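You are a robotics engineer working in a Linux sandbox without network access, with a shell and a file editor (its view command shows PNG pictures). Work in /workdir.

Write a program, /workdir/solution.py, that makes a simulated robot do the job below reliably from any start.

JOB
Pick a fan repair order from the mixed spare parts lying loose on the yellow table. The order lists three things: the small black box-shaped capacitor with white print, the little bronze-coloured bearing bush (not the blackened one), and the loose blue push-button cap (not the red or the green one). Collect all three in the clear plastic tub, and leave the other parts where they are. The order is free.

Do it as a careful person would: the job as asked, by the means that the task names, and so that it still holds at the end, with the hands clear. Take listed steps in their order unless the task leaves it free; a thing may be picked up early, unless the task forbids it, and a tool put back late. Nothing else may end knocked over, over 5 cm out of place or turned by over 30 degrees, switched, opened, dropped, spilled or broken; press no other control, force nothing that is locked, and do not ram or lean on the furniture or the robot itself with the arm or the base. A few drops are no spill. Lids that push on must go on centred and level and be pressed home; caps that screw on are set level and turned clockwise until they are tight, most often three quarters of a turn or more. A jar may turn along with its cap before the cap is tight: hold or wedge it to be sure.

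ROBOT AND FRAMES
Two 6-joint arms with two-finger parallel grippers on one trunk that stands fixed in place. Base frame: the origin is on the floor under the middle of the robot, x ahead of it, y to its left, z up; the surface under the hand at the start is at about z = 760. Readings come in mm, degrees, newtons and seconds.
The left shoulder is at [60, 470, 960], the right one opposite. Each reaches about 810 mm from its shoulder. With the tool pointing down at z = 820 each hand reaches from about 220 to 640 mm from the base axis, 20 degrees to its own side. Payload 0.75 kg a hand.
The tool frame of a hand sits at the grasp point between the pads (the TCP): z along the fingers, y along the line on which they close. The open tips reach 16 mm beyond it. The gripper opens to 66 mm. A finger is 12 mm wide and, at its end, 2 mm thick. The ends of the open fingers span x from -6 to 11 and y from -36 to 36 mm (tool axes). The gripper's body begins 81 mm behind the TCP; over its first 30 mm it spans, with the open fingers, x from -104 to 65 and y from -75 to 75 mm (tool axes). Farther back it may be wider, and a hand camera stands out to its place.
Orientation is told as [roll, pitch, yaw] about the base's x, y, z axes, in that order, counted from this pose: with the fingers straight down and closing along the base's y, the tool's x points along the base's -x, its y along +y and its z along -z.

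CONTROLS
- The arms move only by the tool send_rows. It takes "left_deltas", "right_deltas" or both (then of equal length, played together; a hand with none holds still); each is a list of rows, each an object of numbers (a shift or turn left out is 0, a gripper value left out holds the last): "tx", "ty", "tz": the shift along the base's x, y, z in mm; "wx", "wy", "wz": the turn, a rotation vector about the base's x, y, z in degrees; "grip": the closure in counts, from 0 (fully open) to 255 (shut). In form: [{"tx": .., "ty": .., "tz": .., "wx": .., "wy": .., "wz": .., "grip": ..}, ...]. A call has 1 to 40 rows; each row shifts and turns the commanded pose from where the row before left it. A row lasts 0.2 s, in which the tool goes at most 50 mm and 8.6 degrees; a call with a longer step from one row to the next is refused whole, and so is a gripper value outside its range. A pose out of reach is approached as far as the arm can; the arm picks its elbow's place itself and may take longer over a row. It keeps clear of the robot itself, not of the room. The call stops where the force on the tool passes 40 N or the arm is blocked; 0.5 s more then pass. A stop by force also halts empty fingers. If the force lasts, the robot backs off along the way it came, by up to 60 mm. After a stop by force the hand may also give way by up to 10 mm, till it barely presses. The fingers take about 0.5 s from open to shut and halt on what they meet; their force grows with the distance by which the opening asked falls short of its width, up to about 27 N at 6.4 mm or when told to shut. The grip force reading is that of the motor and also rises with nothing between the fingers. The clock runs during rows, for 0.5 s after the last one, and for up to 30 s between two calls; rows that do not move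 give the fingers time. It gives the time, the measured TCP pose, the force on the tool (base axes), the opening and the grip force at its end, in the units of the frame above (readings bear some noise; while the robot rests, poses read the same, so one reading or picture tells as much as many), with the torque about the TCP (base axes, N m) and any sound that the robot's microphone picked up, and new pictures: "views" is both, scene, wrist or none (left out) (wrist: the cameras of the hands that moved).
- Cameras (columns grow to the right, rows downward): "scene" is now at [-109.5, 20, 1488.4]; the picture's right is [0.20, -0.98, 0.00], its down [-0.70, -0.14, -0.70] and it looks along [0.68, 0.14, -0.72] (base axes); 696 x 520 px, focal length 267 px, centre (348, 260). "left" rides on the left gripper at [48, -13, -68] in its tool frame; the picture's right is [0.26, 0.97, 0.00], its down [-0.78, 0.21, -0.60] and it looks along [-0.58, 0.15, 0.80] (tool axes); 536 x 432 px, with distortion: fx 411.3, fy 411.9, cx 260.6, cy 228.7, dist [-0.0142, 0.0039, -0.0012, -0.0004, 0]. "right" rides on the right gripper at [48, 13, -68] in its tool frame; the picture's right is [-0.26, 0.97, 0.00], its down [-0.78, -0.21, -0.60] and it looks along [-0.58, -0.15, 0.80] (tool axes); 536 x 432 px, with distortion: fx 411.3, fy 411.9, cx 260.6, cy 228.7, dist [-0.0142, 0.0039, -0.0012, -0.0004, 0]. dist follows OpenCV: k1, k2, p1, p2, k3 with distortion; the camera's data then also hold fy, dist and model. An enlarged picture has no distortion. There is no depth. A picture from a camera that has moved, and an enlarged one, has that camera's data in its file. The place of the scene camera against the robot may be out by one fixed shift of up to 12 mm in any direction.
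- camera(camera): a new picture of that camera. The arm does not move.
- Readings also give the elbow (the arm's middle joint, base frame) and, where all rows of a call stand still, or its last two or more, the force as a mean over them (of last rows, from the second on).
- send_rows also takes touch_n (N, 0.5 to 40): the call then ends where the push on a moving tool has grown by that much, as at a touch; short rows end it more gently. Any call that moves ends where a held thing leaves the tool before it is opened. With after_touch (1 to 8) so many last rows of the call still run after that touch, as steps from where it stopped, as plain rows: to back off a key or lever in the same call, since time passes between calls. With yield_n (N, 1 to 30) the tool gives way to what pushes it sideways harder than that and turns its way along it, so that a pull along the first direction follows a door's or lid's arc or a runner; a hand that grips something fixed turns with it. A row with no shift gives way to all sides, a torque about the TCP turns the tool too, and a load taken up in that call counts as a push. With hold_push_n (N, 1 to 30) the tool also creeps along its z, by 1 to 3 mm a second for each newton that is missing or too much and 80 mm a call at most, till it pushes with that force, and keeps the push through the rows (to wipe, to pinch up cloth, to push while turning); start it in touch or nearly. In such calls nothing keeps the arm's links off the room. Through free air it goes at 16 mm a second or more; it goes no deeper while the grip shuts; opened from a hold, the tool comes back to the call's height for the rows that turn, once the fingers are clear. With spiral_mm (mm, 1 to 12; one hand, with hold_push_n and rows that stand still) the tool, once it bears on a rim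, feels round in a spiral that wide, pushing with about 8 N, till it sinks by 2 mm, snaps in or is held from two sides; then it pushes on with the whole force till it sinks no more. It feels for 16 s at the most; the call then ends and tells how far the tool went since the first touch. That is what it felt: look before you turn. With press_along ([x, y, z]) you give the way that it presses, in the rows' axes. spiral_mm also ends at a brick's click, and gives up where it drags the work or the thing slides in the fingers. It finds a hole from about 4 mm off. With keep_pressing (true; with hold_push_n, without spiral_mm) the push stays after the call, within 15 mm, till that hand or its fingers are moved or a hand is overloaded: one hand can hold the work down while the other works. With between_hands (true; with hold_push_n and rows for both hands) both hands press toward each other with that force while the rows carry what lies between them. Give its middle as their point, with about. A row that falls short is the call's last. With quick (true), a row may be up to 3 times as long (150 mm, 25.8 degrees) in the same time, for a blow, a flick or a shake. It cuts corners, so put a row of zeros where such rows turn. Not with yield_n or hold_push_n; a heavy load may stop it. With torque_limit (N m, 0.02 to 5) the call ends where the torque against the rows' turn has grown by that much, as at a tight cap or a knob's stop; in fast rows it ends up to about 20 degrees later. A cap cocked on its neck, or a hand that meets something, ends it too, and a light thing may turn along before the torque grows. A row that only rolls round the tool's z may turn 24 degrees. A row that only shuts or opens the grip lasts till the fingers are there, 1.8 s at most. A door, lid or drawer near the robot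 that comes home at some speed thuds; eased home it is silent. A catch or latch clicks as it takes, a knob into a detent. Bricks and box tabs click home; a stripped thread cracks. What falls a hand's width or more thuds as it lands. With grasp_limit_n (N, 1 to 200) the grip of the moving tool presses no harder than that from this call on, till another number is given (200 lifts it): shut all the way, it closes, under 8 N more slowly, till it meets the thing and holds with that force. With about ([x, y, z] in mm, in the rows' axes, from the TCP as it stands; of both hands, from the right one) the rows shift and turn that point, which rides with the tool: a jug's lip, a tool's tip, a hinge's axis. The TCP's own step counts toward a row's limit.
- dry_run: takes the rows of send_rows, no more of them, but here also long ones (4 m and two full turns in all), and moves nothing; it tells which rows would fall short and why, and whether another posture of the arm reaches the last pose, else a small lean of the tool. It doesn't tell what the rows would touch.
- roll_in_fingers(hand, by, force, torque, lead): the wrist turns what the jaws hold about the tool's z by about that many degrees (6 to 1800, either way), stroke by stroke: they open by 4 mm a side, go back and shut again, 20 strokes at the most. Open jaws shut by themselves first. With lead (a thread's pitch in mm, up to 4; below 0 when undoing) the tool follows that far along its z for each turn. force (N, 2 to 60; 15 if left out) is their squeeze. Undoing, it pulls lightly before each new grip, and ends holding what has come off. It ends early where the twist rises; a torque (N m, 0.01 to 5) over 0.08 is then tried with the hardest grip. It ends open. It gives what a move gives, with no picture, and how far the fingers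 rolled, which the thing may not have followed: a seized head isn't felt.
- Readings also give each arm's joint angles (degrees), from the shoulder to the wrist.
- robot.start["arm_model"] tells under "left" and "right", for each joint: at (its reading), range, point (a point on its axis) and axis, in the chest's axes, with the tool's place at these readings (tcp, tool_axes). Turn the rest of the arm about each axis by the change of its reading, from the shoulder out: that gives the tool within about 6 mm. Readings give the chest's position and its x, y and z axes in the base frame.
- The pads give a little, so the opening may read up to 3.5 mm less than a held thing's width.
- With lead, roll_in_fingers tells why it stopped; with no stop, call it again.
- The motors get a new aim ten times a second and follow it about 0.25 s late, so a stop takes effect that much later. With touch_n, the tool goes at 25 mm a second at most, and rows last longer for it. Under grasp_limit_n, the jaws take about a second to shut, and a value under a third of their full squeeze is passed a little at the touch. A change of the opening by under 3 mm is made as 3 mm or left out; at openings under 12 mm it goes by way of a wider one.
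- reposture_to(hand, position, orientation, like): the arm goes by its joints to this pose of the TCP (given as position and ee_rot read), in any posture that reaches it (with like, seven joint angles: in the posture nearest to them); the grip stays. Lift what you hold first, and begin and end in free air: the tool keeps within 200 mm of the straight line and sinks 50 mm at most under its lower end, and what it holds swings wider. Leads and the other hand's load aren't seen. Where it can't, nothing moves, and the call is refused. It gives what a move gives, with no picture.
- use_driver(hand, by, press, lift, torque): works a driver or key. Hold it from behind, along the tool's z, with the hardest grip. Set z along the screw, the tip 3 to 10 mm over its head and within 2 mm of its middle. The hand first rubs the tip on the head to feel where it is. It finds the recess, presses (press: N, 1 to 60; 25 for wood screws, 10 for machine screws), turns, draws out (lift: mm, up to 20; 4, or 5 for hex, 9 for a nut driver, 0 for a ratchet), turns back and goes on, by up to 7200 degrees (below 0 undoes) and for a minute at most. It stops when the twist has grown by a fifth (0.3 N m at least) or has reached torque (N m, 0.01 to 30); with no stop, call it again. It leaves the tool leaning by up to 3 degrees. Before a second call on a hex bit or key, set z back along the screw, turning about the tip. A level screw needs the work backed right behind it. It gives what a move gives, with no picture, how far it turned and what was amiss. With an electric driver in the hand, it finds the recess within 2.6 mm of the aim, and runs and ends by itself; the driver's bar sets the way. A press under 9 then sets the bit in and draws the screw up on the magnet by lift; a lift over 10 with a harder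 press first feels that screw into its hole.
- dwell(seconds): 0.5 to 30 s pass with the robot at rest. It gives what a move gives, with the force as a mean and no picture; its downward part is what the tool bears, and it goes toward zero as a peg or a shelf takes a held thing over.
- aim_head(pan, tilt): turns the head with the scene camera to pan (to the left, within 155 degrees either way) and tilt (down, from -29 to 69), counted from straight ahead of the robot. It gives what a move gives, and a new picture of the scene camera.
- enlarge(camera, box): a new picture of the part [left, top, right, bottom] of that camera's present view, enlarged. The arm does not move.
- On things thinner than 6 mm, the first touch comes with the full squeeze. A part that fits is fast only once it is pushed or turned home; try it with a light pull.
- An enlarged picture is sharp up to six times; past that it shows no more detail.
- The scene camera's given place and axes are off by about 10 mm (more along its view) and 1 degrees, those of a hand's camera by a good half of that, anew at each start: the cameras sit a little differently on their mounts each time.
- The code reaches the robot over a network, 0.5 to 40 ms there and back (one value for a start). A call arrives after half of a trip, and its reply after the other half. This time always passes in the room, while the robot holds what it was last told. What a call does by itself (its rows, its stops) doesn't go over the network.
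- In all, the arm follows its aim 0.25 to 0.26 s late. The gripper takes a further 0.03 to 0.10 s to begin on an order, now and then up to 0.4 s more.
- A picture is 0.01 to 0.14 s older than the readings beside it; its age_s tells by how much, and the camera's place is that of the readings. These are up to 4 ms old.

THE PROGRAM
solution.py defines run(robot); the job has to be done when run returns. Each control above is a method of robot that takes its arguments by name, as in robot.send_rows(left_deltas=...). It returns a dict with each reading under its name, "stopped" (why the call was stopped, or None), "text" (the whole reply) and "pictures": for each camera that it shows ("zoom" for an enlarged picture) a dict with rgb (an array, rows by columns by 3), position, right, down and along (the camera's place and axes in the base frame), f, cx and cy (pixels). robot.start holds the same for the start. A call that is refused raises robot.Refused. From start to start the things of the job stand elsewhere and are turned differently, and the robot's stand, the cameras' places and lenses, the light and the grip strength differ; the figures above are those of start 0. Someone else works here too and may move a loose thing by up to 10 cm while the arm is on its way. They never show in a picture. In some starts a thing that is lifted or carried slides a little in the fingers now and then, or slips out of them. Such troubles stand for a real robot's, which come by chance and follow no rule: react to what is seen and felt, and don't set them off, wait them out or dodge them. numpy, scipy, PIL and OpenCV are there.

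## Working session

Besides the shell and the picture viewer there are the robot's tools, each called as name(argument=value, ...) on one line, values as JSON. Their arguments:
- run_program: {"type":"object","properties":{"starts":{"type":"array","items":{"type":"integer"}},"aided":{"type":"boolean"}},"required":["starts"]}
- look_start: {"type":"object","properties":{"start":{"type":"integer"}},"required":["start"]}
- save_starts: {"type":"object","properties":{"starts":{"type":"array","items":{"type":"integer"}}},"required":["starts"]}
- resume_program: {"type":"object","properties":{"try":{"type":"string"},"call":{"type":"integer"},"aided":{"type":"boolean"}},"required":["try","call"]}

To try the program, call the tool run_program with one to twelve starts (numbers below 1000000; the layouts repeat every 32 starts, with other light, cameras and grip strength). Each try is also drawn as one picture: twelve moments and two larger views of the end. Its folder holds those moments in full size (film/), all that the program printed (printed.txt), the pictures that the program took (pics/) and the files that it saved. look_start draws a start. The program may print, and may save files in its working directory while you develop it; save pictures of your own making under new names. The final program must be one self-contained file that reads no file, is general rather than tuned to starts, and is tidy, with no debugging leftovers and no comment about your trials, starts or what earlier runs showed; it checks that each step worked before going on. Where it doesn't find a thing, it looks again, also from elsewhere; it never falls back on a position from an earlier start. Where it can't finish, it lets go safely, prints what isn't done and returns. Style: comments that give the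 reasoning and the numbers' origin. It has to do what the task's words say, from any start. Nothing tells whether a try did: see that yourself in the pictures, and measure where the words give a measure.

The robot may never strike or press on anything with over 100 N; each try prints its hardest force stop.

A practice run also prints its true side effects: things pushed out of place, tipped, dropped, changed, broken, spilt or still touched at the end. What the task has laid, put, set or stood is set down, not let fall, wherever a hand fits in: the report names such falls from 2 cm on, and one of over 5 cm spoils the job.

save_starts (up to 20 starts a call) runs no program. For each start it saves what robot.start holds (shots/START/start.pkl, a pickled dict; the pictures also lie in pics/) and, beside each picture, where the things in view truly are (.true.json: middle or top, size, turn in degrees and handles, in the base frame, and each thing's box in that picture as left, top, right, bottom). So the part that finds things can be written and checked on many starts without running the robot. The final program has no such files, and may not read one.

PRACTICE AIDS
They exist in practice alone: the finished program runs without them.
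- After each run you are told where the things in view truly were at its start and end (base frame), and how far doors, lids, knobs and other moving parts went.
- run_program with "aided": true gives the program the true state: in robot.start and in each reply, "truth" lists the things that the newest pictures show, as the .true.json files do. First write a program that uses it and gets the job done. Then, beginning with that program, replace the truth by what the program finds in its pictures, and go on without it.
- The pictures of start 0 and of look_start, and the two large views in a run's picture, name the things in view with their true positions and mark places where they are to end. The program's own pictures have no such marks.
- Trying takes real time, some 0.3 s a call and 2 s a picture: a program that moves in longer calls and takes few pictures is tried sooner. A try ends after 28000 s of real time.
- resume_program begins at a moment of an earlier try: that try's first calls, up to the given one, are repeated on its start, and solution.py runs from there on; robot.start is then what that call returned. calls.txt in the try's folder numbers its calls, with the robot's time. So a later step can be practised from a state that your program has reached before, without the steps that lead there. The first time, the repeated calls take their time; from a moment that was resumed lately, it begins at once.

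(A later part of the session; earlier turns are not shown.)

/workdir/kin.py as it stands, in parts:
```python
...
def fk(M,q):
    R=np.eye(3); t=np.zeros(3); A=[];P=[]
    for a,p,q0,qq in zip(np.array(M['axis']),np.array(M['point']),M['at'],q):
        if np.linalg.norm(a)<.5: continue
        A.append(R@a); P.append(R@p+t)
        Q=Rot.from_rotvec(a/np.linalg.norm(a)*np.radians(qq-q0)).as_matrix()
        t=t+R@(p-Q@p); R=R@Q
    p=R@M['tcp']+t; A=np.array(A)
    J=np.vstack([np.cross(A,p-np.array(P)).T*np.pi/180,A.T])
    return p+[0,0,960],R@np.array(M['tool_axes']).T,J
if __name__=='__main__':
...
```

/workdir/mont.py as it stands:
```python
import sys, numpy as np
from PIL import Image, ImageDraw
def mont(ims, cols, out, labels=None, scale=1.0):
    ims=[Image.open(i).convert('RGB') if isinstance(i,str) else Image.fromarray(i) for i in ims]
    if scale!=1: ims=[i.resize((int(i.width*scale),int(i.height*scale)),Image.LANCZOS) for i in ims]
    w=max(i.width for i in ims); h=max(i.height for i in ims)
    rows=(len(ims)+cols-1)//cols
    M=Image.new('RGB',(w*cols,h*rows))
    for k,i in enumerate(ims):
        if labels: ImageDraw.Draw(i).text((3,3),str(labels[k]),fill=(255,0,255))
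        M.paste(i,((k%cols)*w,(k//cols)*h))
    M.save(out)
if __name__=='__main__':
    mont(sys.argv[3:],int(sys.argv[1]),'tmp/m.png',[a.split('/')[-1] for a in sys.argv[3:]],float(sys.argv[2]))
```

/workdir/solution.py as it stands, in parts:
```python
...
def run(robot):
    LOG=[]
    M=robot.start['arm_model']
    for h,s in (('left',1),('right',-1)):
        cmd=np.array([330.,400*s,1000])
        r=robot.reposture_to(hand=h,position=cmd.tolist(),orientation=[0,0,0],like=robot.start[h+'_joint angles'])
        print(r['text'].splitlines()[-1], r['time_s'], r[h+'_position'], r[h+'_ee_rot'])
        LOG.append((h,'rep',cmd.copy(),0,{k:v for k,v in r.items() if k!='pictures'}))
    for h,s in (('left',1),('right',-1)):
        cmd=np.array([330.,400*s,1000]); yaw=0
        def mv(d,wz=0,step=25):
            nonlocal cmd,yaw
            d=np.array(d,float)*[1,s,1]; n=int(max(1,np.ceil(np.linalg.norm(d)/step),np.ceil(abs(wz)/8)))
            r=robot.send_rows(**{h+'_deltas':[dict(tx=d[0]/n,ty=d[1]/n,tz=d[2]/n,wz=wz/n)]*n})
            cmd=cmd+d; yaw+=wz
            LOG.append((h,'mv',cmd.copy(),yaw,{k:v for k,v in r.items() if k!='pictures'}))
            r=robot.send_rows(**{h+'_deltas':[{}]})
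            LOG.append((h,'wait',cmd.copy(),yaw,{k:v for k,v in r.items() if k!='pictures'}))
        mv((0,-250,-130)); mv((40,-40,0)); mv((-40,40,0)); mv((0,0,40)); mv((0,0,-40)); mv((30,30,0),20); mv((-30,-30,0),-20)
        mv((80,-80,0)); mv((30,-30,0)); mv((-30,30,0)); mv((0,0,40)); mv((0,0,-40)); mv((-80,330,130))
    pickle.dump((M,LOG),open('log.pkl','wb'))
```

```bash
cd /workdir; mkdir -p src; cat > src/a_base.py <<'EOF'
import cv2
import numpy as np
from scipy import ndimage, optimize
from scipy.spatial.transform import Rotation

TABLE_Z = 760.0
TIP = np.array([2.8, 0.0, 15.7])
PARK = np.array([330.0, 400.0, 990.0])
UP = np.array([0.0, 0.0, 1.0])
TOOL_DOWN = np.diag([-1.0, 1.0, -1.0])


class Trouble(Exception):
    """A step did not work out; the caller backs off and looks again."""


def turn(axes, degrees):
    return Rotation.from_euler(axes, degrees, degrees=True).as_matrix()


def turn_vector(rot):
    return Rotation.from_matrix(rot).as_rotvec(degrees=True)


def tool_axes(yaw, lean):
    return turn("yz", [-lean, yaw]) @ TOOL_DOWN


class Arm:
    JOINTS = [0, 1, 3, 4, 5, 6]

    def __init__(self, robot, side):
        self.robot, self.side = robot, side
        self.model = {k: np.array(v, float) for k, v in robot.start["arm_model"][side].items()}
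        self.chest = np.array(robot.start["chest position"])
        self.shoulder = self.chest + self.model["point"][1]
        self.home = PARK * [1, np.sign(self.shoulder[1]), 1]
        self.read(robot.start)
        self.aim = self.q
        self.yaw = self.lean = 0.0

    def forward(self, q):
        rot, shift, axes, points = np.eye(3), self.chest, [], []
        for j, angle in zip(self.JOINTS, q):
            axis, point = self.model["axis"][j], self.model["point"][j]
            axes.append(rot @ axis)
            points.append(rot @ point + shift)
            step = Rotation.from_rotvec(axis * (angle - self.model["at"][j]), degrees=True).as_matrix()
            shift, rot = shift + rot @ (point - step @ point), rot @ step
        tool = rot @ self.model["tool_axes"].T
        tip = rot @ self.model["tcp"] + shift + tool @ TIP
        jacobian = np.vstack([np.radians(np.cross(axes, tip - points)).T, np.transpose(axes)])
        return tip, tool, jacobian

    def inverse(self, tip, rot, q):
        for _ in range(30):
            at, tool, jacobian = self.forward(q)
            miss = np.r_[tip - at, turn_vector(rot @ tool.T)]
            if abs(miss).max() < 0.01:
                return q
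            step = np.linalg.solve(jacobian, miss)
            q = q + step * min(1.0, 15.0 / abs(step).max())
        raise Trouble(f"the {self.side} arm cannot reach {tip.round()}")

    def read(self, reply):
        self.joints = reply[self.side + "_joint angles"]
        self.rot = turn("xyz", reply[self.side + "_ee_rot"]) @ TOOL_DOWN
        self.tip = reply[self.side + "_position"] + self.rot @ TIP
        self.q = self.inverse(self.tip, self.rot, np.array(self.joints)[self.JOINTS])
        self.width = reply[self.side + "_width"]
        self.squeeze = reply[self.side + "_grip_force"]
        self.force = np.array(reply[self.side + "_wrist_force"])

    def send(self, rows, **options):
        for first in range(0, len(rows), 40):
            reply = self.robot.send_rows(**{self.side + "_deltas": rows[first:first + 40]}, **options)
            self.read(reply)
            if reply["stopped"]:
                raise Trouble(reply["stopped"])

    def park(self):
        rot = tool_axes(0, 0)
        reply = self.robot.reposture_to(hand=self.side, position=(self.home - rot @ TIP).tolist(),
                                        orientation=[0, 0, 0], like=self.joints)
        self.read(reply)
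        self.aim = self.inverse(self.home, rot, self.q)
        self.yaw = self.lean = 0.0

    def lead_band(self, tip):
        radius = np.hypot(*(tip - self.shoulder)[:2])
        return (np.array([-0.12, -0.5 - 0.004 * radius, -0.9, -0.1, -0.25, -0.15]),
                np.array([0.12, -0.1, 0.1, 0.1, 0.25, 0.15]))

    def steer(self, aims):
        rows = []
        tip, rot, _ = self.forward(self.aim)
        for aim in aims:
            next_tip, next_rot, _ = self.forward(aim)
            shift = next_tip - tip - (next_rot - rot) @ TIP
            twist = turn_vector(next_rot @ rot.T)
            count = int(max(np.linalg.norm(shift) / 49, np.linalg.norm(twist) / 8.5)) + 1
            rows += [dict(zip(("tx", "ty", "tz", "wx", "wy", "wz"), (np.r_[shift, twist] / count).tolist()))] * count
            tip, rot = next_tip, next_rot
        self.aim = aims[-1]
        self.send(rows)

    def go(self, goal, yaw=None, lean=None, step=30.0):
        start = np.r_[self.tip, self.yaw, self.lean]
        end = np.r_[goal, self.yaw if yaw is None else yaw, self.lean if lean is None else lean]
        count = int(1.3 * max(np.linalg.norm((end - start)[:3]) / step, np.linalg.norm((end - start)[3:]) / 7)) + 1
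        q, lead, aims = self.q, self.aim - self.q, []
        for k in np.arange(1, count + 1) / count:
            pose = start + (end - start) * (k - 0.3 * np.sin(2 * np.pi * k) / (2 * np.pi))
            next_q = self.inverse(pose[:3], tool_axes(*pose[3:]), q)
            low, high = self.lead_band(pose[:3])
            lead = np.where(next_q - q > 0.05, high, np.where(next_q - q < -0.05, low, np.clip(lead, low, high)))
            q = next_q
            aims.append(q + lead)
        self.yaw, self.lean = end[3:]
        self.steer(aims)

    def settle(self, goal, within=1.0):
        for n in range(6):
            if np.linalg.norm(goal - self.tip) < within:
                return n
            q = self.inverse(goal, tool_axes(self.yaw, self.lean), self.q)
            low, high = self.lead_band(goal)
            lead, miss = self.aim - self.q, q - self.q
            lead = np.where(miss > 0.07, np.maximum(lead, high), np.where(miss < -0.07, np.minimum(lead, low), lead))
            self.steer([q + lead])
        return 6

    def open_to(self, width):
        self.send([{"grip": float(np.clip(255 * (1 - width / 66), 0, 255))}])
EOF
cat > src/collect.py <<'EOF'

import pickle
def run(robot):
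    LOG={'start':robot.start,'scene':[],'wrist':[]}
    arms={s:Arm(robot,s) for s in ('left','right')}
    for a in arms.values(): a.park()
    r=robot.aim_head(pan=0,tilt=52); p=r['pictures']['scene']; LOG['full']=r
    A=np.array([p['right'],p['down'],p['along']])
    def zoom(x0,x1,y0,y1):
        c=(np.array([[x,y,z] for x in (x0,x1) for y in (y0,y1) for z in (760,800)])-p['position'])@A.T
        u=c[:,:2]/c[:,2:]*p['f']+[p['cx'],p['cy']]
        r=robot.enlarge(camera='scene',box=[int(v) for v in (*u.min(0),*u.max(0))]); LOG['scene'].append(r); return r
    zoom(200,680,-560,-60); zoom(200,680,-140,360)
    tr=LOG['full']['truth']; tr=tr['things'] if isinstance(tr,dict) else tr
    for name in ('run capacitor','bronze bearing bush','spare key cap','parts tub'):
        r=robot.camera(camera='scene'); tr=r['truth']; tr=tr['things'] if isinstance(tr,dict) else tr
        cand=[t for t in tr if t['name']==name]
        if name=='spare key cap': cand=[t for t in cand if t['yaw']!=-90]
        if not cand: print('no',name); continue
        P=np.array(cand[0]['centre']); a=min(arms.values(),key=lambda a:np.hypot(*(P-a.shoulder)[:2]))
        d=(P-a.shoulder)[:2]; yaw=np.degrees(np.arctan2(d[1],d[0])); e=np.r_[d/np.hypot(*d),0]
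        lean=np.degrees(np.arcsin(np.clip((np.hypot(*d)-580)/216,0,1)))
        for h,back,w in (((90,25,66),(50,0,56 if name[0]=='r' else 34)) if name!='parts tub' else ((130,40,66),(60,0,15))):
            g=np.r_[P[:2],760+h]-back*e
            if a.tip[2]>950: a.go(np.r_[g[:2],900],yaw,lean)
            a.open_to(w); a.go(g,yaw,lean); e0=a.tip-g; n=a.settle(g)
            print(name[:9],a.side[0],h,int(lean),e0.round(1),n,(a.tip-g).round(1))
            r=robot.camera(camera=a.side); LOG['wrist'].append((name,a.side,h,a.tip,a.rot,a.width,r))
        a.go(a.tip+[0,0,50]); a.go(a.home,0,0); a.open_to(66)
    pickle.dump(LOG,open('log.pkl','wb'))
EOF
cat src/a_base.py src/collect.py > solution.py
```

```text
(no output)
```

run_program(starts=[3,4,9,10,20,23], aided=true)

```text
start 3: the program ran to its end; ended at 70 s after 70 calls; force stops 0; side effects: none; picture: runs/005_start3/film.png
truly, at the start (base frame, mm): run capacitor middle [305.0, -164.0, 767.0], turned 156.0 degrees; parts tub middle [416.0, -161.0, 780.0], turned 177.0 degrees; bronze bearing bush middle [354.0, 175.0, 765.0], turned -167.0 degrees; spare key cap middle [312.0, -21.0, 769.0], turned -157.0 degrees; blackened worn bush middle [275.0, 130.0, 765.0], turned -90.0 degrees; guard nut middle [430.0, 150.0, 766.0], turned -90.0 degrees; spare key cap middle [255.0, -170.0, 769.0], turned -90.0 degrees; spare key cap middle [395.0, -290.0, 769.0], turned -90.0 degrees; spinner knob middle [390.0, -400.0, 773.0], turned -90.0 degrees
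truly, at the end (base frame, mm): run capacitor middle [305.0, -164.0, 767.0], turned 156.0 degrees; parts tub middle [416.0, -161.0, 780.0], turned 177.0 degrees; bronze bearing bush middle [438.0, 205.0, 765.0], turned -169.0 degrees; spare key cap middle [312.0, -21.0, 769.0], turned -157.0 degrees; spinner knob middle [390.0, -400.0, 773.0], turned -90.0 degrees; spare key cap middle [395.0, -290.0, 769.0], turned -90.0 degrees; socket switch middle [544.0, 322.0, 794.0], turned to -12.0 degrees (shut -12.0, open 12.0); spare key cap middle [255.0, -170.0, 769.0], turned -90.0 degrees; guard nut middle [430.0, 150.0, 766.0], turned -90.0 degrees; blackened worn bush middle [275.0, 130.0, 765.0], turned -90.0 degrees; ring clasp middle [585.0, -605.0, 764.0], turned to 50.0 degrees (shut 0.0, open 70.0)
truly, parts that move: socket switch turns from -12 (shut) to 12 (open) degrees: -12 at the start, -12 to -12 on the way, -12 at the end; ring clasp turns from 0 (shut) to 70 (open) degrees: 50 at the start, 50 to 50 on the way, 50 at the end; motor shaft turns from 0 (shut) to 360 (open) degrees: 0 at the start, 0 to 0 on the way, 0 at the end
run capac r 90 0 [-0.8  1.6  1.4] 6 [0.7 0.6 0.1]
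run capac r 50 0 [0.4 0.9 0.7] 6 [0.1 0.3 0.6]
bronze be l 90 0 [0.7 0.3 0.5] 0 [0.7 0.3 0.5]
bronze be l 50 0 [0.2 0.2 1.2] 3 [0.4 0.4 0.4]
spare key r 90 0 [ 0.7  0.7 -1.9] 6 [ 1.3 -0.1  0.6]
spare key r 50 0 [ 0.2 -0.7 -0.5] 0 [ 0.2 -0.7 -0.5]
parts tub r 130 0 [-0.1  0.6 -0. ] 0 [-0.1  0.6 -0. ]
parts tub r 60 0 [-0.1 -0.8  0. ] 0 [-0.1 -0.8  0. ]

start 4: the program ran to its end; ended at 75 s after 76 calls; force stops 0; side effects: none; picture: runs/005_start4/film.png
truly, at the start (base frame, mm): run capacitor middle [263.0, -404.0, 767.0], turned -152.0 degrees; parts tub middle [482.0, -40.0, 780.0], turned -11.0 degrees; bronze bearing bush middle [287.0, 81.0, 765.0], turned 64.0 degrees; spare key cap middle [358.0, 31.0, 769.0], turned -53.0 degrees; blackened worn bush middle [325.0, 80.0, 765.0], turned -90.0 degrees; guard nut middle [480.0, 100.0, 766.0], turned -90.0 degrees; spare key cap middle [445.0, -340.0, 769.0], turned -90.0 degrees; spare key cap middle [305.0, -220.0, 769.0], turned -90.0 degrees; spinner knob middle [440.0, -450.0, 773.0], turned -90.0 degrees; left table drawer middle [440.0, 65.0, 658.0], slid to 0.0 (shut 0.0, open 340.0); socket switch middle [595.0, 272.0, 794.0], turned to -12.0 degrees (shut -12.0, open 12.0)
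truly, at the end (base frame, mm): run capacitor middle [263.0, -404.0, 767.0], turned -152.0 degrees; parts tub middle [482.0, -40.0, 780.0], turned -11.0 degrees; bronze bearing bush middle [287.0, 81.0, 765.0], turned 64.0 degrees; spare key cap middle [358.0, 31.0, 769.0], turned -53.0 degrees; spinner knob middle [440.0, -450.0, 773.0], turned -90.0 degrees; spare key cap middle [445.0, -340.0, 769.0], turned -90.0 degrees; spare key cap middle [305.0, -220.0, 769.0], turned -90.0 degrees; socket switch middle [595.0, 272.0, 794.0], turned to -12.0 degrees (shut -12.0, open 12.0); right table drawer middle [440.0, -480.0, 658.0], slid to 0.0 (shut 0.0, open 340.0); blackened worn bush middle [325.0, 80.0, 765.0], turned -90.0 degrees; guard nut middle [480.0, 100.0, 766.0], turned -90.0 degrees
truly, parts that move: left table drawer slides from 0 (shut) to 340 (open) mm: 0 at the start, 0 to 0 on the way, 0 at the end; socket switch turns from -12 (shut) to 12 (open) degrees: -12 at the start, -12 to -12 on the way, -12 at the end; right table drawer slides from 0 (shut) to 340 (open) mm: 0 at the start, 0 to 0 on the way, 0 at the end; motor shaft turns from 0 (shut) to 360 (open) degrees: 0 at the start, 0 to 0 on the way, 0 at the end
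run capac r 90 0 [-0.2  0.9  1.9] 5 [-0.6 -0.3 -0.4]
run capac r 50 0 [ 1.8 -0.2  1.4] 1 [0.5 0.3 0.3]
bronze be l 90 0 [-1.1  0.1  2.2] 4 [ 0.5  0.3 -0.3]
bronze be l 50 0 [ 1.2 -1.3  2. ] 3 [-0.2  0.2 -0.7]
spare key l 90 0 [-1.6  0.7 -0.6] 1 [ 0.5  0.  -0.6]
spare key l 50 0 [-0.  -2.2  0.3] 6 [-0.6  1.1 -2.1]
parts tub r 130 6 [ 0.1 -0.4 -3. ] 1 [-0.7  0.  -0.3]
parts tub r 60 6 [-2.7  0.4 -2.4] 6 [-0.  -0.8 -2.4]

start 9: the program crashed; ended at 83 s after 80 calls; force stops 1, the hardest at 40 N; side effects: none; picture: runs/005_start9/film.png
truly, at the start (base frame, mm): run capacitor middle [523.0, -162.0, 767.0], turned -91.0 degrees; parts tub middle [574.0, 29.0, 780.0], turned -44.0 degrees; bronze bearing bush middle [447.0, -23.0, 765.0], turned -61.0 degrees; spare key cap middle [390.0, -34.0, 769.0], turned 15.0 degrees; blackened worn bush middle [425.0, 180.0, 765.0], turned -90.0 degrees; spare key cap middle [405.0, -120.0, 769.0], turned -90.0 degrees; guard nut middle [580.0, 200.0, 766.0], turned -90.0 degrees; spare key cap middle [545.0, -240.0, 769.0], turned -90.0 degrees; spinner knob middle [540.0, -350.0, 773.0], turned -90.0 degrees; left table drawer middle [540.0, 165.0, 658.0], slid to 0.0 (shut 0.0, open 340.0)
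truly, at the end (base frame, mm): run capacitor middle [523.0, -162.0, 767.0], turned -91.0 degrees; parts tub middle [574.0, 29.0, 780.0], turned -44.0 degrees; bronze bearing bush middle [447.0, -23.0, 765.0], turned -61.0 degrees; spare key cap middle [390.0, -34.0, 769.0], turned 15.0 degrees; guard nut middle [580.0, 200.0, 766.0], turned -90.0 degrees; blackened worn bush middle [425.0, 180.0, 765.0], turned -90.0 degrees; left table drawer middle [540.0, 165.0, 658.0], slid to 0.0 (shut 0.0, open 340.0); spare key cap middle [405.0, -120.0, 769.0], turned -90.0 degrees; spinner knob middle [540.0, -350.0, 773.0], turned -90.0 degrees; socket switch middle [695.0, 372.0, 794.0], turned to -12.0 degrees (shut -12.0, open 12.0); right table drawer middle [540.0, -380.0, 658.0], slid to 0.0 (shut 0.0, open 340.0); tilt knob middle [968.0, -54.0, 831.0], turned to -0.0 degrees (shut -180.0, open 90.0); motor shaft middle [963.0, -170.0, 889.0], turned to 0.0 degrees (shut 0.0, open 360.0)
truly, parts that move: left table drawer slides from 0 (shut) to 340 (open) mm: 0 at the start, 0 to 0 on the way, 0 at the end; socket switch turns from -12 (shut) to 12 (open) degrees: -12 at the start, -12 to -12 on the way, -12 at the end; right table drawer slides from 0 (shut) to 340 (open) mm: 0 at the start, 0 to 0 on the way, 0 at the end; tilt knob turns from -180 (shut) to 90 (open) degrees: -0 at the start, -0 to -0 on the way, -0 at the end; motor shaft turns from 0 (shut) to 360 (open) degrees: 0 at the start, 0 to 0 on the way, 0 at the end
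run capac r 90 0 [-1.  -0.7 -3.3] 4 [-0.4 -0.2  0.5]
run capac r 50 0 [-0.1 -0.1 -1.3] 6 [-0.3  0.1 -0.6]
bronze be r 90 2 [-1.5 -0.7 -3.6] 3 [ 0.1  0.1 -0.6]
bronze be r 50 2 [ 0.2  0.  -3.4] 6 [-0.8 -0.5 -0.5]
spare key r 90 0 [-1.7 -1.1 -2.9] 6 [0.4 0.8 1.1]
spare key r 50 0 [-1.1 -0.8 -1.5] 6 [-0.3  0.8 -1.7]
parts tub l 130 26 [0.5 0.3 0.9] 2 [-0.7 -0.3  0.5]
Traceback (most recent call last):
  File "solution.py", line 160, in run
    a.open_to(w); a.go(g,yaw,lean); e0=a.tip-g; n=a.settle(g)
                                                  ~~~~~~~~^^^
  File "solution.py", line 130, in settle
    self.steer([q + lead])
    ~~~~~~~~~~^^^^^^^^^^^^
  File "solution.py", line 105, in steer
    self.send(rows)
    ~~~~~~~~~^^^^^^
  File "solution.py", line 79, in send
    raise Trouble(reply["stopped"])
<run_path>.Trouble: stopped in row 1 (left hand): the force on the tool passed its limit at 40 N (the readings are from after the stop); the commanded pose is now the measured one

start 10: the program ran to its end; ended at 59 s after 55 calls; force stops 0; side effects: none; picture: runs/005_start10/film.png
truly, at the start (base frame, mm): run capacitor middle [420.0, -228.0, 767.0], turned 35.0 degrees; parts tub middle [413.0, -89.0, 780.0], turned -154.0 degrees; bronze bearing bush middle [348.0, 168.0, 765.0], turned -56.0 degrees; spare key cap middle [290.0, -98.0, 769.0], turned 82.0 degrees; blackened worn bush middle [275.0, 130.0, 765.0], turned -90.0 degrees; guard nut middle [430.0, 150.0, 766.0], turned -90.0 degrees; spare key cap middle [255.0, -170.0, 769.0], turned -90.0 degrees; spare key cap middle [395.0, -290.0, 769.0], turned -90.0 degrees; socket switch middle [545.0, 322.0, 794.0], turned to -12.0 degrees (shut -12.0, open 12.0);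 spinner knob middle [390.0, -400.0, 773.0], turned -90.0 degrees
truly, at the end (base frame, mm): run capacitor middle [420.0, -228.0, 767.0], turned 35.0 degrees; parts tub middle [484.0, -87.0, 780.0], turned -153.0 degrees; bronze bearing bush middle [348.0, 168.0, 765.0], turned -56.0 degrees; spare key cap middle [290.0, -98.0, 769.0], turned 82.0 degrees; spinner knob middle [390.0, -400.0, 773.0], turned -90.0 degrees; spare key cap middle [395.0, -290.0, 769.0], turned -90.0 degrees; socket switch middle [545.0, 322.0, 794.0], turned to -12.0 degrees (shut -12.0, open 12.0); spare key cap middle [255.0, -170.0, 769.0], turned -90.0 degrees; guard nut middle [430.0, 150.0, 766.0], turned -90.0 degrees; blackened worn bush middle [275.0, 130.0, 765.0], turned -90.0 degrees; ring clasp middle [585.0, -605.0, 764.0], turned to 50.0 degrees (shut 0.0, open 70.0)
truly, parts that move: socket switch turns from -12 (shut) to 12 (open) degrees: -12 at the start, -12 to -12 on the way, -12 at the end; ring clasp turns from 0 (shut) to 70 (open) degrees: 50 at the start, 50 to 50 on the way, 50 at the end; motor shaft turns from 0 (shut) to 360 (open) degrees: 0 at the start, 0 to 0 on the way, 0 at the end; tilt knob turns from -180 (shut) to 90 (open) degrees: -0 at the start, -0 to -0 on the way, -0 at the end; fan motor turns from -15 (shut) to 23 (open) degrees: 20.2 at the start, 20.2 to 20.2 on the way, 20.2 at the end
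run capac r 90 0 [-1.1 -0.1  0.2] 2 [0.3 0.  0.3]
run capac r 50 0 [0.5 0.3 0.1] 0 [0.5 0.3 0.1]
bronze be l 90 0 [ 0.3 -0.1  0.2] 0 [ 0.3 -0.1  0.2]
bronze be l 50 0 [ 0.2 -0.3 -0. ] 0 [ 0.2 -0.3 -0. ]
spare key r 90 0 [ 1.  -1.1 -0.2] 2 [-0.   0.6 -0.5]
spare key r 50 0 [0.9 0.1 0.1] 0 [0.9 0.1 0.1]
parts tub r 130 0 [ 0.3 -0.4 -0.8] 0 [ 0.3 -0.4 -0.8]
parts tub r 60 0 [-0.8 -0.3 -2.9] 2 [-0.4 -0.   0.6]

start 20: the program ran to its end; ended at 75 s after 79 calls; force stops 0; side effects: none; picture: runs/005_start20/film.png
truly, at the start (base frame, mm): run capacitor middle [310.0, -459.0, 767.0], turned 30.0 degrees; parts tub middle [474.0, -173.0, 780.0], turned -117.0 degrees; bronze bearing bush middle [353.0, 121.0, 765.0], turned -66.0 degrees; spare key cap middle [329.0, 35.0, 769.0], turned 152.0 degrees; blackened worn bush middle [325.0, 80.0, 765.0], turned -90.0 degrees; spinner knob middle [440.0, -450.0, 773.0], turned -90.0 degrees; spare key cap middle [445.0, -340.0, 769.0], turned -90.0 degrees; guard nut middle [480.0, 100.0, 766.0], turned -90.0 degrees; spare key cap middle [305.0, -220.0, 769.0], turned -90.0 degrees; left table drawer middle [440.0, 65.0, 658.0], slid to 0.0 (shut 0.0, open 340.0); right table drawer middle [440.0, -480.0, 658.0], slid to 0.0 (shut 0.0, open 340.0)
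truly, at the end (base frame, mm): run capacitor middle [274.0, -547.0, 767.0], turned 31.0 degrees; parts tub middle [474.0, -173.0, 780.0], turned -117.0 degrees; bronze bearing bush middle [353.0, 121.0, 765.0], turned -66.0 degrees; spare key cap middle [329.0, 35.0, 769.0], turned 152.0 degrees; spinner knob middle [440.0, -450.0, 773.0], turned -90.0 degrees; spare key cap middle [445.0, -340.0, 769.0], turned -90.0 degrees; spare key cap middle [305.0, -220.0, 769.0], turned -90.0 degrees; socket switch middle [595.0, 272.0, 794.0], turned to -12.0 degrees (shut -12.0, open 12.0); right table drawer middle [440.0, -480.0, 658.0], slid to 0.0 (shut 0.0, open 340.0); blackened worn bush middle [325.0, 80.0, 765.0], turned -90.0 degrees; guard nut middle [480.0, 100.0, 766.0], turned -90.0 degrees
truly, parts that move: left table drawer slides from 0 (shut) to 340 (open) mm: 0 at the start, 0 to 0 on the way, 0 at the end; right table drawer slides from 0 (shut) to 340 (open) mm: 0 at the start, 0 to 0 on the way, 0 at the end; socket switch turns from -12 (shut) to 12 (open) degrees: -12 at the start, -12 to -12 on the way, -12 at the end; motor shaft turns from 0 (shut) to 360 (open) degrees: 0 at the start, 0 to 0 on the way, 0 at the end; tilt knob turns from -180 (shut) to 90 (open) degrees: -0 at the start, -0 to -0 on the way, -0 at the end
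run capac r 90 0 [ 2.8 -0.2  3. ] 1 [-0.7 -0.  -0.7]
run capac r 50 0 [3.4 0.1 0.7] 3 [0.  0.1 0.5]
bronze be l 90 0 [ 0.2  0.7 -1.1] 4 [ 0.2 -0.7 -0.5]
bronze be l 50 0 [0.7 0.1 0.8] 4 [ 0.3 -0.4 -0.5]
spare key l 90 0 [ 0.2 -0.4 -2.3] 6 [-0.7 -0.6 -1.9]
spare key l 50 0 [ 1.9 -0.   0.6] 4 [ 0.6 -0.4 -0.6]
parts tub r 130 0 [ 0.8  0.3 -2.4] 2 [-0.6  0.6  0.5]
parts tub r 60 0 [-0.6 -0.1 -1.9] 6 [-1.3 -1.3 -1.3]

start 23: the program ran to its end; ended at 69 s after 63 calls; force stops 0; side effects: none; picture: runs/005_start23/film.png
truly, at the start (base frame, mm): run capacitor middle [403.0, -113.0, 767.0], turned 99.0 degrees; parts tub middle [519.0, 49.0, 780.0], turned 97.0 degrees; bronze bearing bush middle [399.0, 119.0, 765.0], turned -104.0 degrees; spare key cap middle [351.0, 138.0, 769.0], turned 167.0 degrees; spare key cap middle [355.0, -20.0, 769.0], turned -90.0 degrees; blackened worn bush middle [375.0, 280.0, 765.0], turned -90.0 degrees; spare key cap middle [495.0, -140.0, 769.0], turned -90.0 degrees; spinner knob middle [490.0, -250.0, 773.0], turned -90.0 degrees; guard nut middle [530.0, 300.0, 766.0], turned -90.0 degrees; left table drawer middle [490.0, 265.0, 658.0], slid to 0.0 (shut 0.0, open 340.0)
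truly, at the end (base frame, mm): run capacitor middle [397.0, -16.0, 767.0], turned 98.0 degrees; parts tub middle [519.0, 49.0, 780.0], turned 97.0 degrees; bronze bearing bush middle [399.0, 119.0, 765.0], turned -104.0 degrees; spare key cap middle [351.0, 138.0, 769.0], turned 167.0 degrees; blackened worn bush middle [375.0, 280.0, 765.0], turned -90.0 degrees; spinner knob middle [490.0, -250.0, 773.0], turned -90.0 degrees; guard nut middle [530.0, 300.0, 766.0], turned -90.0 degrees; socket switch middle [644.0, 472.0, 794.0], turned to -12.0 degrees (shut -12.0, open 12.0); spare key cap middle [495.0, -140.0, 769.0], turned -90.0 degrees; right table drawer middle [490.0, -280.0, 658.0], slid to 0.0 (shut 0.0, open 340.0); left table drawer middle [490.0, 265.0, 658.0], slid to 0.0 (shut 0.0, open 340.0); ring clasp middle [685.0, -455.0, 764.0], turned to 50.0 degrees (shut 0.0, open 70.0); spare key cap middle [355.0, -20.0, 769.0], turned -90.0 degrees
truly, parts that move: left table drawer slides from 0 (shut) to 340 (open) mm: 0 at the start, 0 to 0 on the way, 0 at the end; socket switch turns from -12 (shut) to 12 (open) degrees: -12 at the start, -12 to -12 on the way, -12 at the end; right table drawer slides from 0 (shut) to 340 (open) mm: 0 at the start, 0 to 0 on the way, 0 at the end; ring clasp turns from 0 (shut) to 70 (open) degrees: 50 at the start, 50 to 50 on the way, 50 at the end; motor shaft turns from 0 (shut) to 360 (open) degrees: 0 at the start, 0 to 0 on the way, 0 at the end; tilt knob turns from -180 (shut) to 90 (open) degrees: -0 at the start, -0 to -0 on the way, -0 at the end
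run capac r 90 0 [-0.6  1.1  0.1] 5 [0.2 0.7 0.3]
run capac r 50 0 [ 0.2  1.  -0.7] 2 [ 0.6 -0.4 -0.1]
bronze be l 90 0 [ 0.5 -0.5 -0.1] 0 [ 0.5 -0.5 -0.1]
bronze be l 50 0 [-0.4  0.6 -0.6] 0 [-0.4  0.6 -0.6]
spare key l 90 0 [-0.9 -0.2  0.2] 0 [-0.9 -0.2  0.2]
spare key l 50 0 [-0.1 -0.8  0.4] 0 [-0.1 -0.8  0.4]
parts tub l 130 11 [-0.2 -0.5 -2. ] 6 [ 1.  -0.6  0.3]
parts tub l 60 11 [-1.7  1.5 -3. ] 1 [-0.1 -0.3 -0.3]
```

```bash
cd /workdir; tail -8 runs/005_start9/calls.txt | cut -c1-420; ls runs/005_start9/film; python3 -c "
import pickle,numpy as np
for s in (3,4,10,20,23):
    L=pickle.load(open(f'runs/005_start{s}/log.pkl','rb'))
    print(s,[ (z['pictures']['zoom']['rgb'].shape, round(z['pictures']['zoom']['f'])) for z in L['scene']], L['scene'][0]['text'])
"; python3 mont.py 2 1 $(ls runs/005_start9/film/* | tail -2)
```

```text
73 77.6 s send_rows
74 78.3 s send_rows
75 79.1 s send_rows
76 79.1 s camera
77 80.3 s send_rows
78 81.6 s send_rows
79 82.5 s send_rows
80 83.1 s send_rows
00_0s.png
01_4s.png
02_15s.png
03_20s.png
04_26s.png
05_37s.png
06_48s.png
07_54s.png
08_65s.png
09_70s.png
10_77s.png
11_83s.png
3 [((520, 696, 3), 976), ((520, 696, 3), 1011)] 3.41 times; it has an f, cx and cy of its own
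4 [((520, 696, 3), 977), ((520, 696, 3), 1011)] 2.96 times; it has an f, cx and cy of its own
10 [((520, 696, 3), 978), ((520, 696, 3), 1018)] 3.03 times; it has an f, cx and cy of its own
20 [((520, 696, 3), 975), ((520, 696, 3), 1017)] 2.85 times; it has an f, cx and cy of its own
23 [((520, 696, 3), 976), ((520, 696, 3), 1015)] 3.00 times; it has an f, cx and cy of its own
```

View /workdir/tmp/m.png

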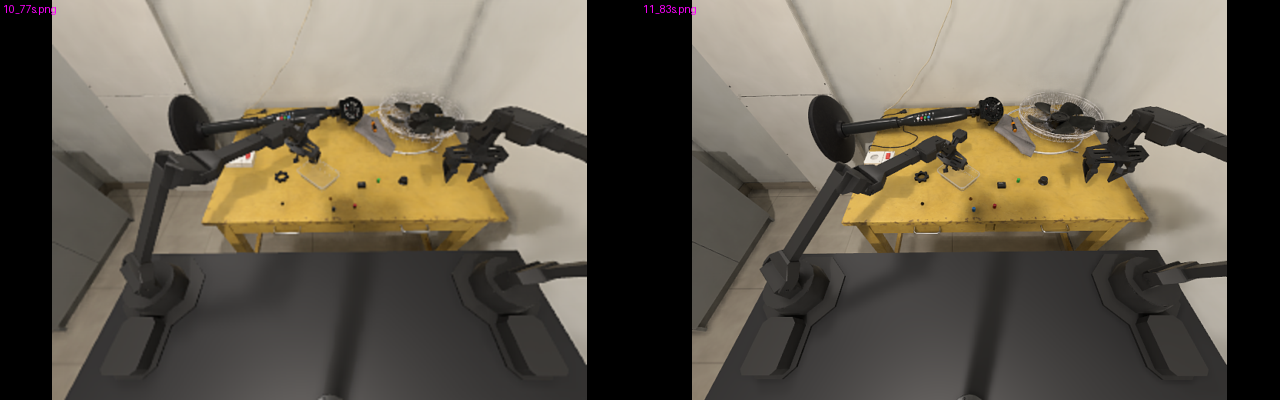

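```bash
cd /workdir; cat > src/exp.py <<'EOF'

def run(robot):
    np.set_printoptions(precision=1,suppress=True,linewidth=200)
    arms={s:Arm(robot,s) for s in ('left','right')}
    for a in arms.values(): a.park()
    a=arms['left']; yaw=-45; e=np.array([1,-1,0])/2**.5; lean=15
    def mv(tag,g,**k):
        try: a.go(g,yaw,lean,**k); st=''
        except Trouble as t: st='STOP'; a.aim=a.q
        print(f'{tag:6} elbow {a.q[2]:.0f} err r {(a.tip-g)@e:5.1f} z {(a.tip-g)[2]:5.1f} F r {a.force@e:5.1f} z {a.force[2]:5.1f} lead',(a.aim-a.q)[[1,2,4]],st)
    for r in (550,570,585,595):
        g=np.r_[a.shoulder[:2],835]+e*(r+216*np.sin(np.radians(lean)))
        print('reach',r)
        mv('out',g); mv('in3',g-3*e); mv('out3',g); mv('up3',g+3*UP); mv('dn3',g); mv('in30',g-30*e); mv('out30',g);mv('up30',g+30*UP); mv('dn30',g)
EOF
cat src/a_base.py src/exp.py > solution.py
```

```text
(no output)
```

run_program(starts=[9], aided=true)

```text
start 9: the program ran to its end; ended at 36 s after 37 calls; force stops 1, the hardest at 40 N; side effects: none; picture: runs/006_start9/film.png
truly, at the start (base frame, mm): run capacitor middle [523.0, -162.0, 767.0], turned -91.0 degrees; parts tub middle [574.0, 29.0, 780.0], turned -44.0 degrees; bronze bearing bush middle [447.0, -23.0, 765.0], turned -61.0 degrees; spare key cap middle [390.0, -34.0, 769.0], turned 15.0 degrees; blackened worn bush middle [425.0, 180.0, 765.0], turned -90.0 degrees; spare key cap middle [405.0, -120.0, 769.0], turned -90.0 degrees; guard nut middle [580.0, 200.0, 766.0], turned -90.0 degrees; spare key cap middle [545.0, -240.0, 769.0], turned -90.0 degrees; spinner knob middle [540.0, -350.0, 773.0], turned -90.0 degrees; left table drawer middle [540.0, 165.0, 658.0], slid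 to 0.0 (shut 0.0, open 340.0)
truly, at the end (base frame, mm): run capacitor middle [523.0, -162.0, 767.0], turned -91.0 degrees; parts tub middle [574.0, 29.0, 780.0], turned -44.0 degrees; bronze bearing bush middle [447.0, -23.0, 765.0], turned -61.0 degrees; spare key cap middle [390.0, -34.0, 769.0], turned 15.0 degrees; spare key cap middle [405.0, -120.0, 769.0], turned -90.0 degrees; blackened worn bush middle [425.0, 180.0, 765.0], turned -90.0 degrees; guard nut middle [580.0, 200.0, 766.0], turned -90.0 degrees; left table drawer middle [540.0, 165.0, 658.0], slid to 0.0 (shut 0.0, open 340.0); spinner knob middle [540.0, -350.0, 773.0], turned -90.0 degrees; right table drawer middle [540.0, -380.0, 658.0], slid to 0.0 (shut 0.0, open 340.0); socket switch middle [695.0, 372.0, 794.0], turned to -12.0 degrees (shut -12.0, open 12.0)
truly, parts that move: left table drawer slides from 0 (shut) to 340 (open) mm: 0 at the start, 0 to 0 on the way, 0 at the end; socket switch turns from -12 (shut) to 12 (open) degrees: -12 at the start, -12 to -12 on the way, -12 at the end; right table drawer slides from 0 (shut) to 340 (open) mm: 0 at the start, 0 to 0 on the way, 0 at the end
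 -0.2 -0.3] 
dn3    elbow 56 err r   1.2 z   3.3 F r  24.7 z  -1.9 lead [-2.9  0.7 -0.8] 
in30   elbow 69 err r   0.7 z  -1.4 F r  25.6 z  -2.6 lead [-3.3  0.7 -0.7] 
out30  elbow 57 err r  -1.3 z  -2.6 F r -26.4 z  -0.7 lead [-0.1 -1.3  0.5] 
up30   elbow 53 err r   0.6 z  -1.4 F r  -2.5 z  -8.8 lead [-3.3 -0.5  0.1] 
dn30   elbow 56 err r  -1.1 z  -1.4 F r   6.7 z   6.5 lead [-0.2  0.2 -0.6] 
reach 570
out    elbow 46 err r  -2.0 z  -3.2 F r -29.1 z  -1.4 lead [ 0.  -1.7  0.6] 
in3    elbow 47 err r   0.0 z  -2.7 F r  36.6 z  -2.3 lead [-3.6  0.8 -0.8] 
out3   elbow 45 err r  -0.2 z  -2.4 F r -32.3 z  -1.4 lead [-0.4 -0.8  0.2] 
up3    elbow 45 err r   1.2 z   2.8 F r  28.6 z  -2.6 lead [-2.9 -0.6  0.1] 
dn3    elbow 46 err r  -1.4 z  -0.7 F r   6.8 z   6.0 lead [-0.  -0.1 -0.4] 
in30   elbow 60 err r   0.1 z   0.5 F r  30.6 z  -2.0 lead [-3.2  0.9 -1.1] 
out30  elbow 46 err r  -2.2 z  -2.5 F r -30.8 z  -1.6 lead [ 0.1 -1.8  0.6] 
up30   elbow 41 err r   0.8 z  -0.5 F r  -1.8 z  -9.2 lead [-3.3 -0.4  0.1] 
dn30   elbow 44 err r  -0.8 z  -2.4 F r   5.2 z   6.3 lead [-0.8  1.1 -1.2] 
reach 585
out    elbow 34 err r  -1.1 z  -3.4 F r -34.6 z  -0.7 lead [-0.2 -1.3  0.5] 
in3    elbow 36 err r  -0.1 z  -4.0 F r -19.4 z  -0.8 lead [0. 0. 0.] STOP
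out3   elbow 34 err r   2.6 z   8.5 F r -35.9 z  -1.8 lead [ 0.6 -0.8  0.4] 
up3    elbow 33 err r   3.4 z   9.4 F r -36.4 z  -2.5 lead [ 0.2  0.2 -0.1] 
dn3    elbow 33 err r   2.3 z   8.5 F r  -4.7 z   3.9 lead [ 0.4  0.6 -0.5] 
in30   elbow 54 err r   3.9 z  11.6 F r  32.4 z  -2.3 lead [-2.   0.3 -0. ] 
out30  elbow 36 err r   1.7 z   9.3 F r -35.1 z  -1.6 lead [ 1.6 -2.6  1.6] 
up30   elbow 32 err r  -0.8 z  -1.7 F r -23.4 z  -5.7 lead [ 1.2 -3.9  2.3] 
dn30   elbow 36 err r  -0.4 z   6.3 F r   9.1 z   5.2 lead [ 1.4 -1.8  0.8] 
reach 595
out    elbow 21 err r   1.0 z   8.6 F r -27.2 z  -0.5 lead [ 1.  -1.6  0.5] 
in3    elbow 24 err r   2.7 z   6.2 F r  -1.9 z  -8.7 lead [-3.6  2.2 -1.2] 
out3   elbow 20 err r   4.1 z  13.5 F r   5.8 z   4.5 lead [0.5 0.2 0.1] 
up3    elbow 14 err r   0.9 z   3.9 F r -11.6 z   2.0 lead [-2.4  5.4 -2.8] 
dn3    elbow 15 err r   4.4 z  12.7 F r  -3.2 z  -5.3 lead [-4.8  5.6 -2.9] 
in30   elbow 48 err r   3.3 z  12.7 F r  34.4 z  -1.8 lead [-2.2  0.8 -0.7] 
out30  elbow 21 err r   1.1 z  10.3 F r -28.4 z  -1.7 lead [ 1.2 -1.6  0.5] 
up30   elbow 21 err r   1.1 z -19.7 F r -28.4 z  -1.7 lead [0. 0. 0.] STOP
dn30   elbow 19 err r   3.4 z   6.2 F r -25.2 z   0.1 lead [-0.2  0.4  0.1]
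```

```bash
cd /workdir; python3 -c "
import pickle,numpy as np
from mont import mont
ims=[]
for s in (3,10,20):
    L=pickle.load(open(f'runs/005_start{s}/log.pkl','rb'))
    ims+=[z['pictures']['zoom']['rgb'] for z in L['scene']][::-1]
mont(ims,2,'tmp/m.png')
ims=[]
for s in (3,23):
    L=pickle.load(open(f'runs/005_start{s}/log.pkl','rb'))
    ims+=[w[-1]['pictures'][w[1]]['rgb'] for w in L['wrist']]
mont(ims,4,'tmp/m2.png',scale=.8)
"
```

```text
(no output)
```

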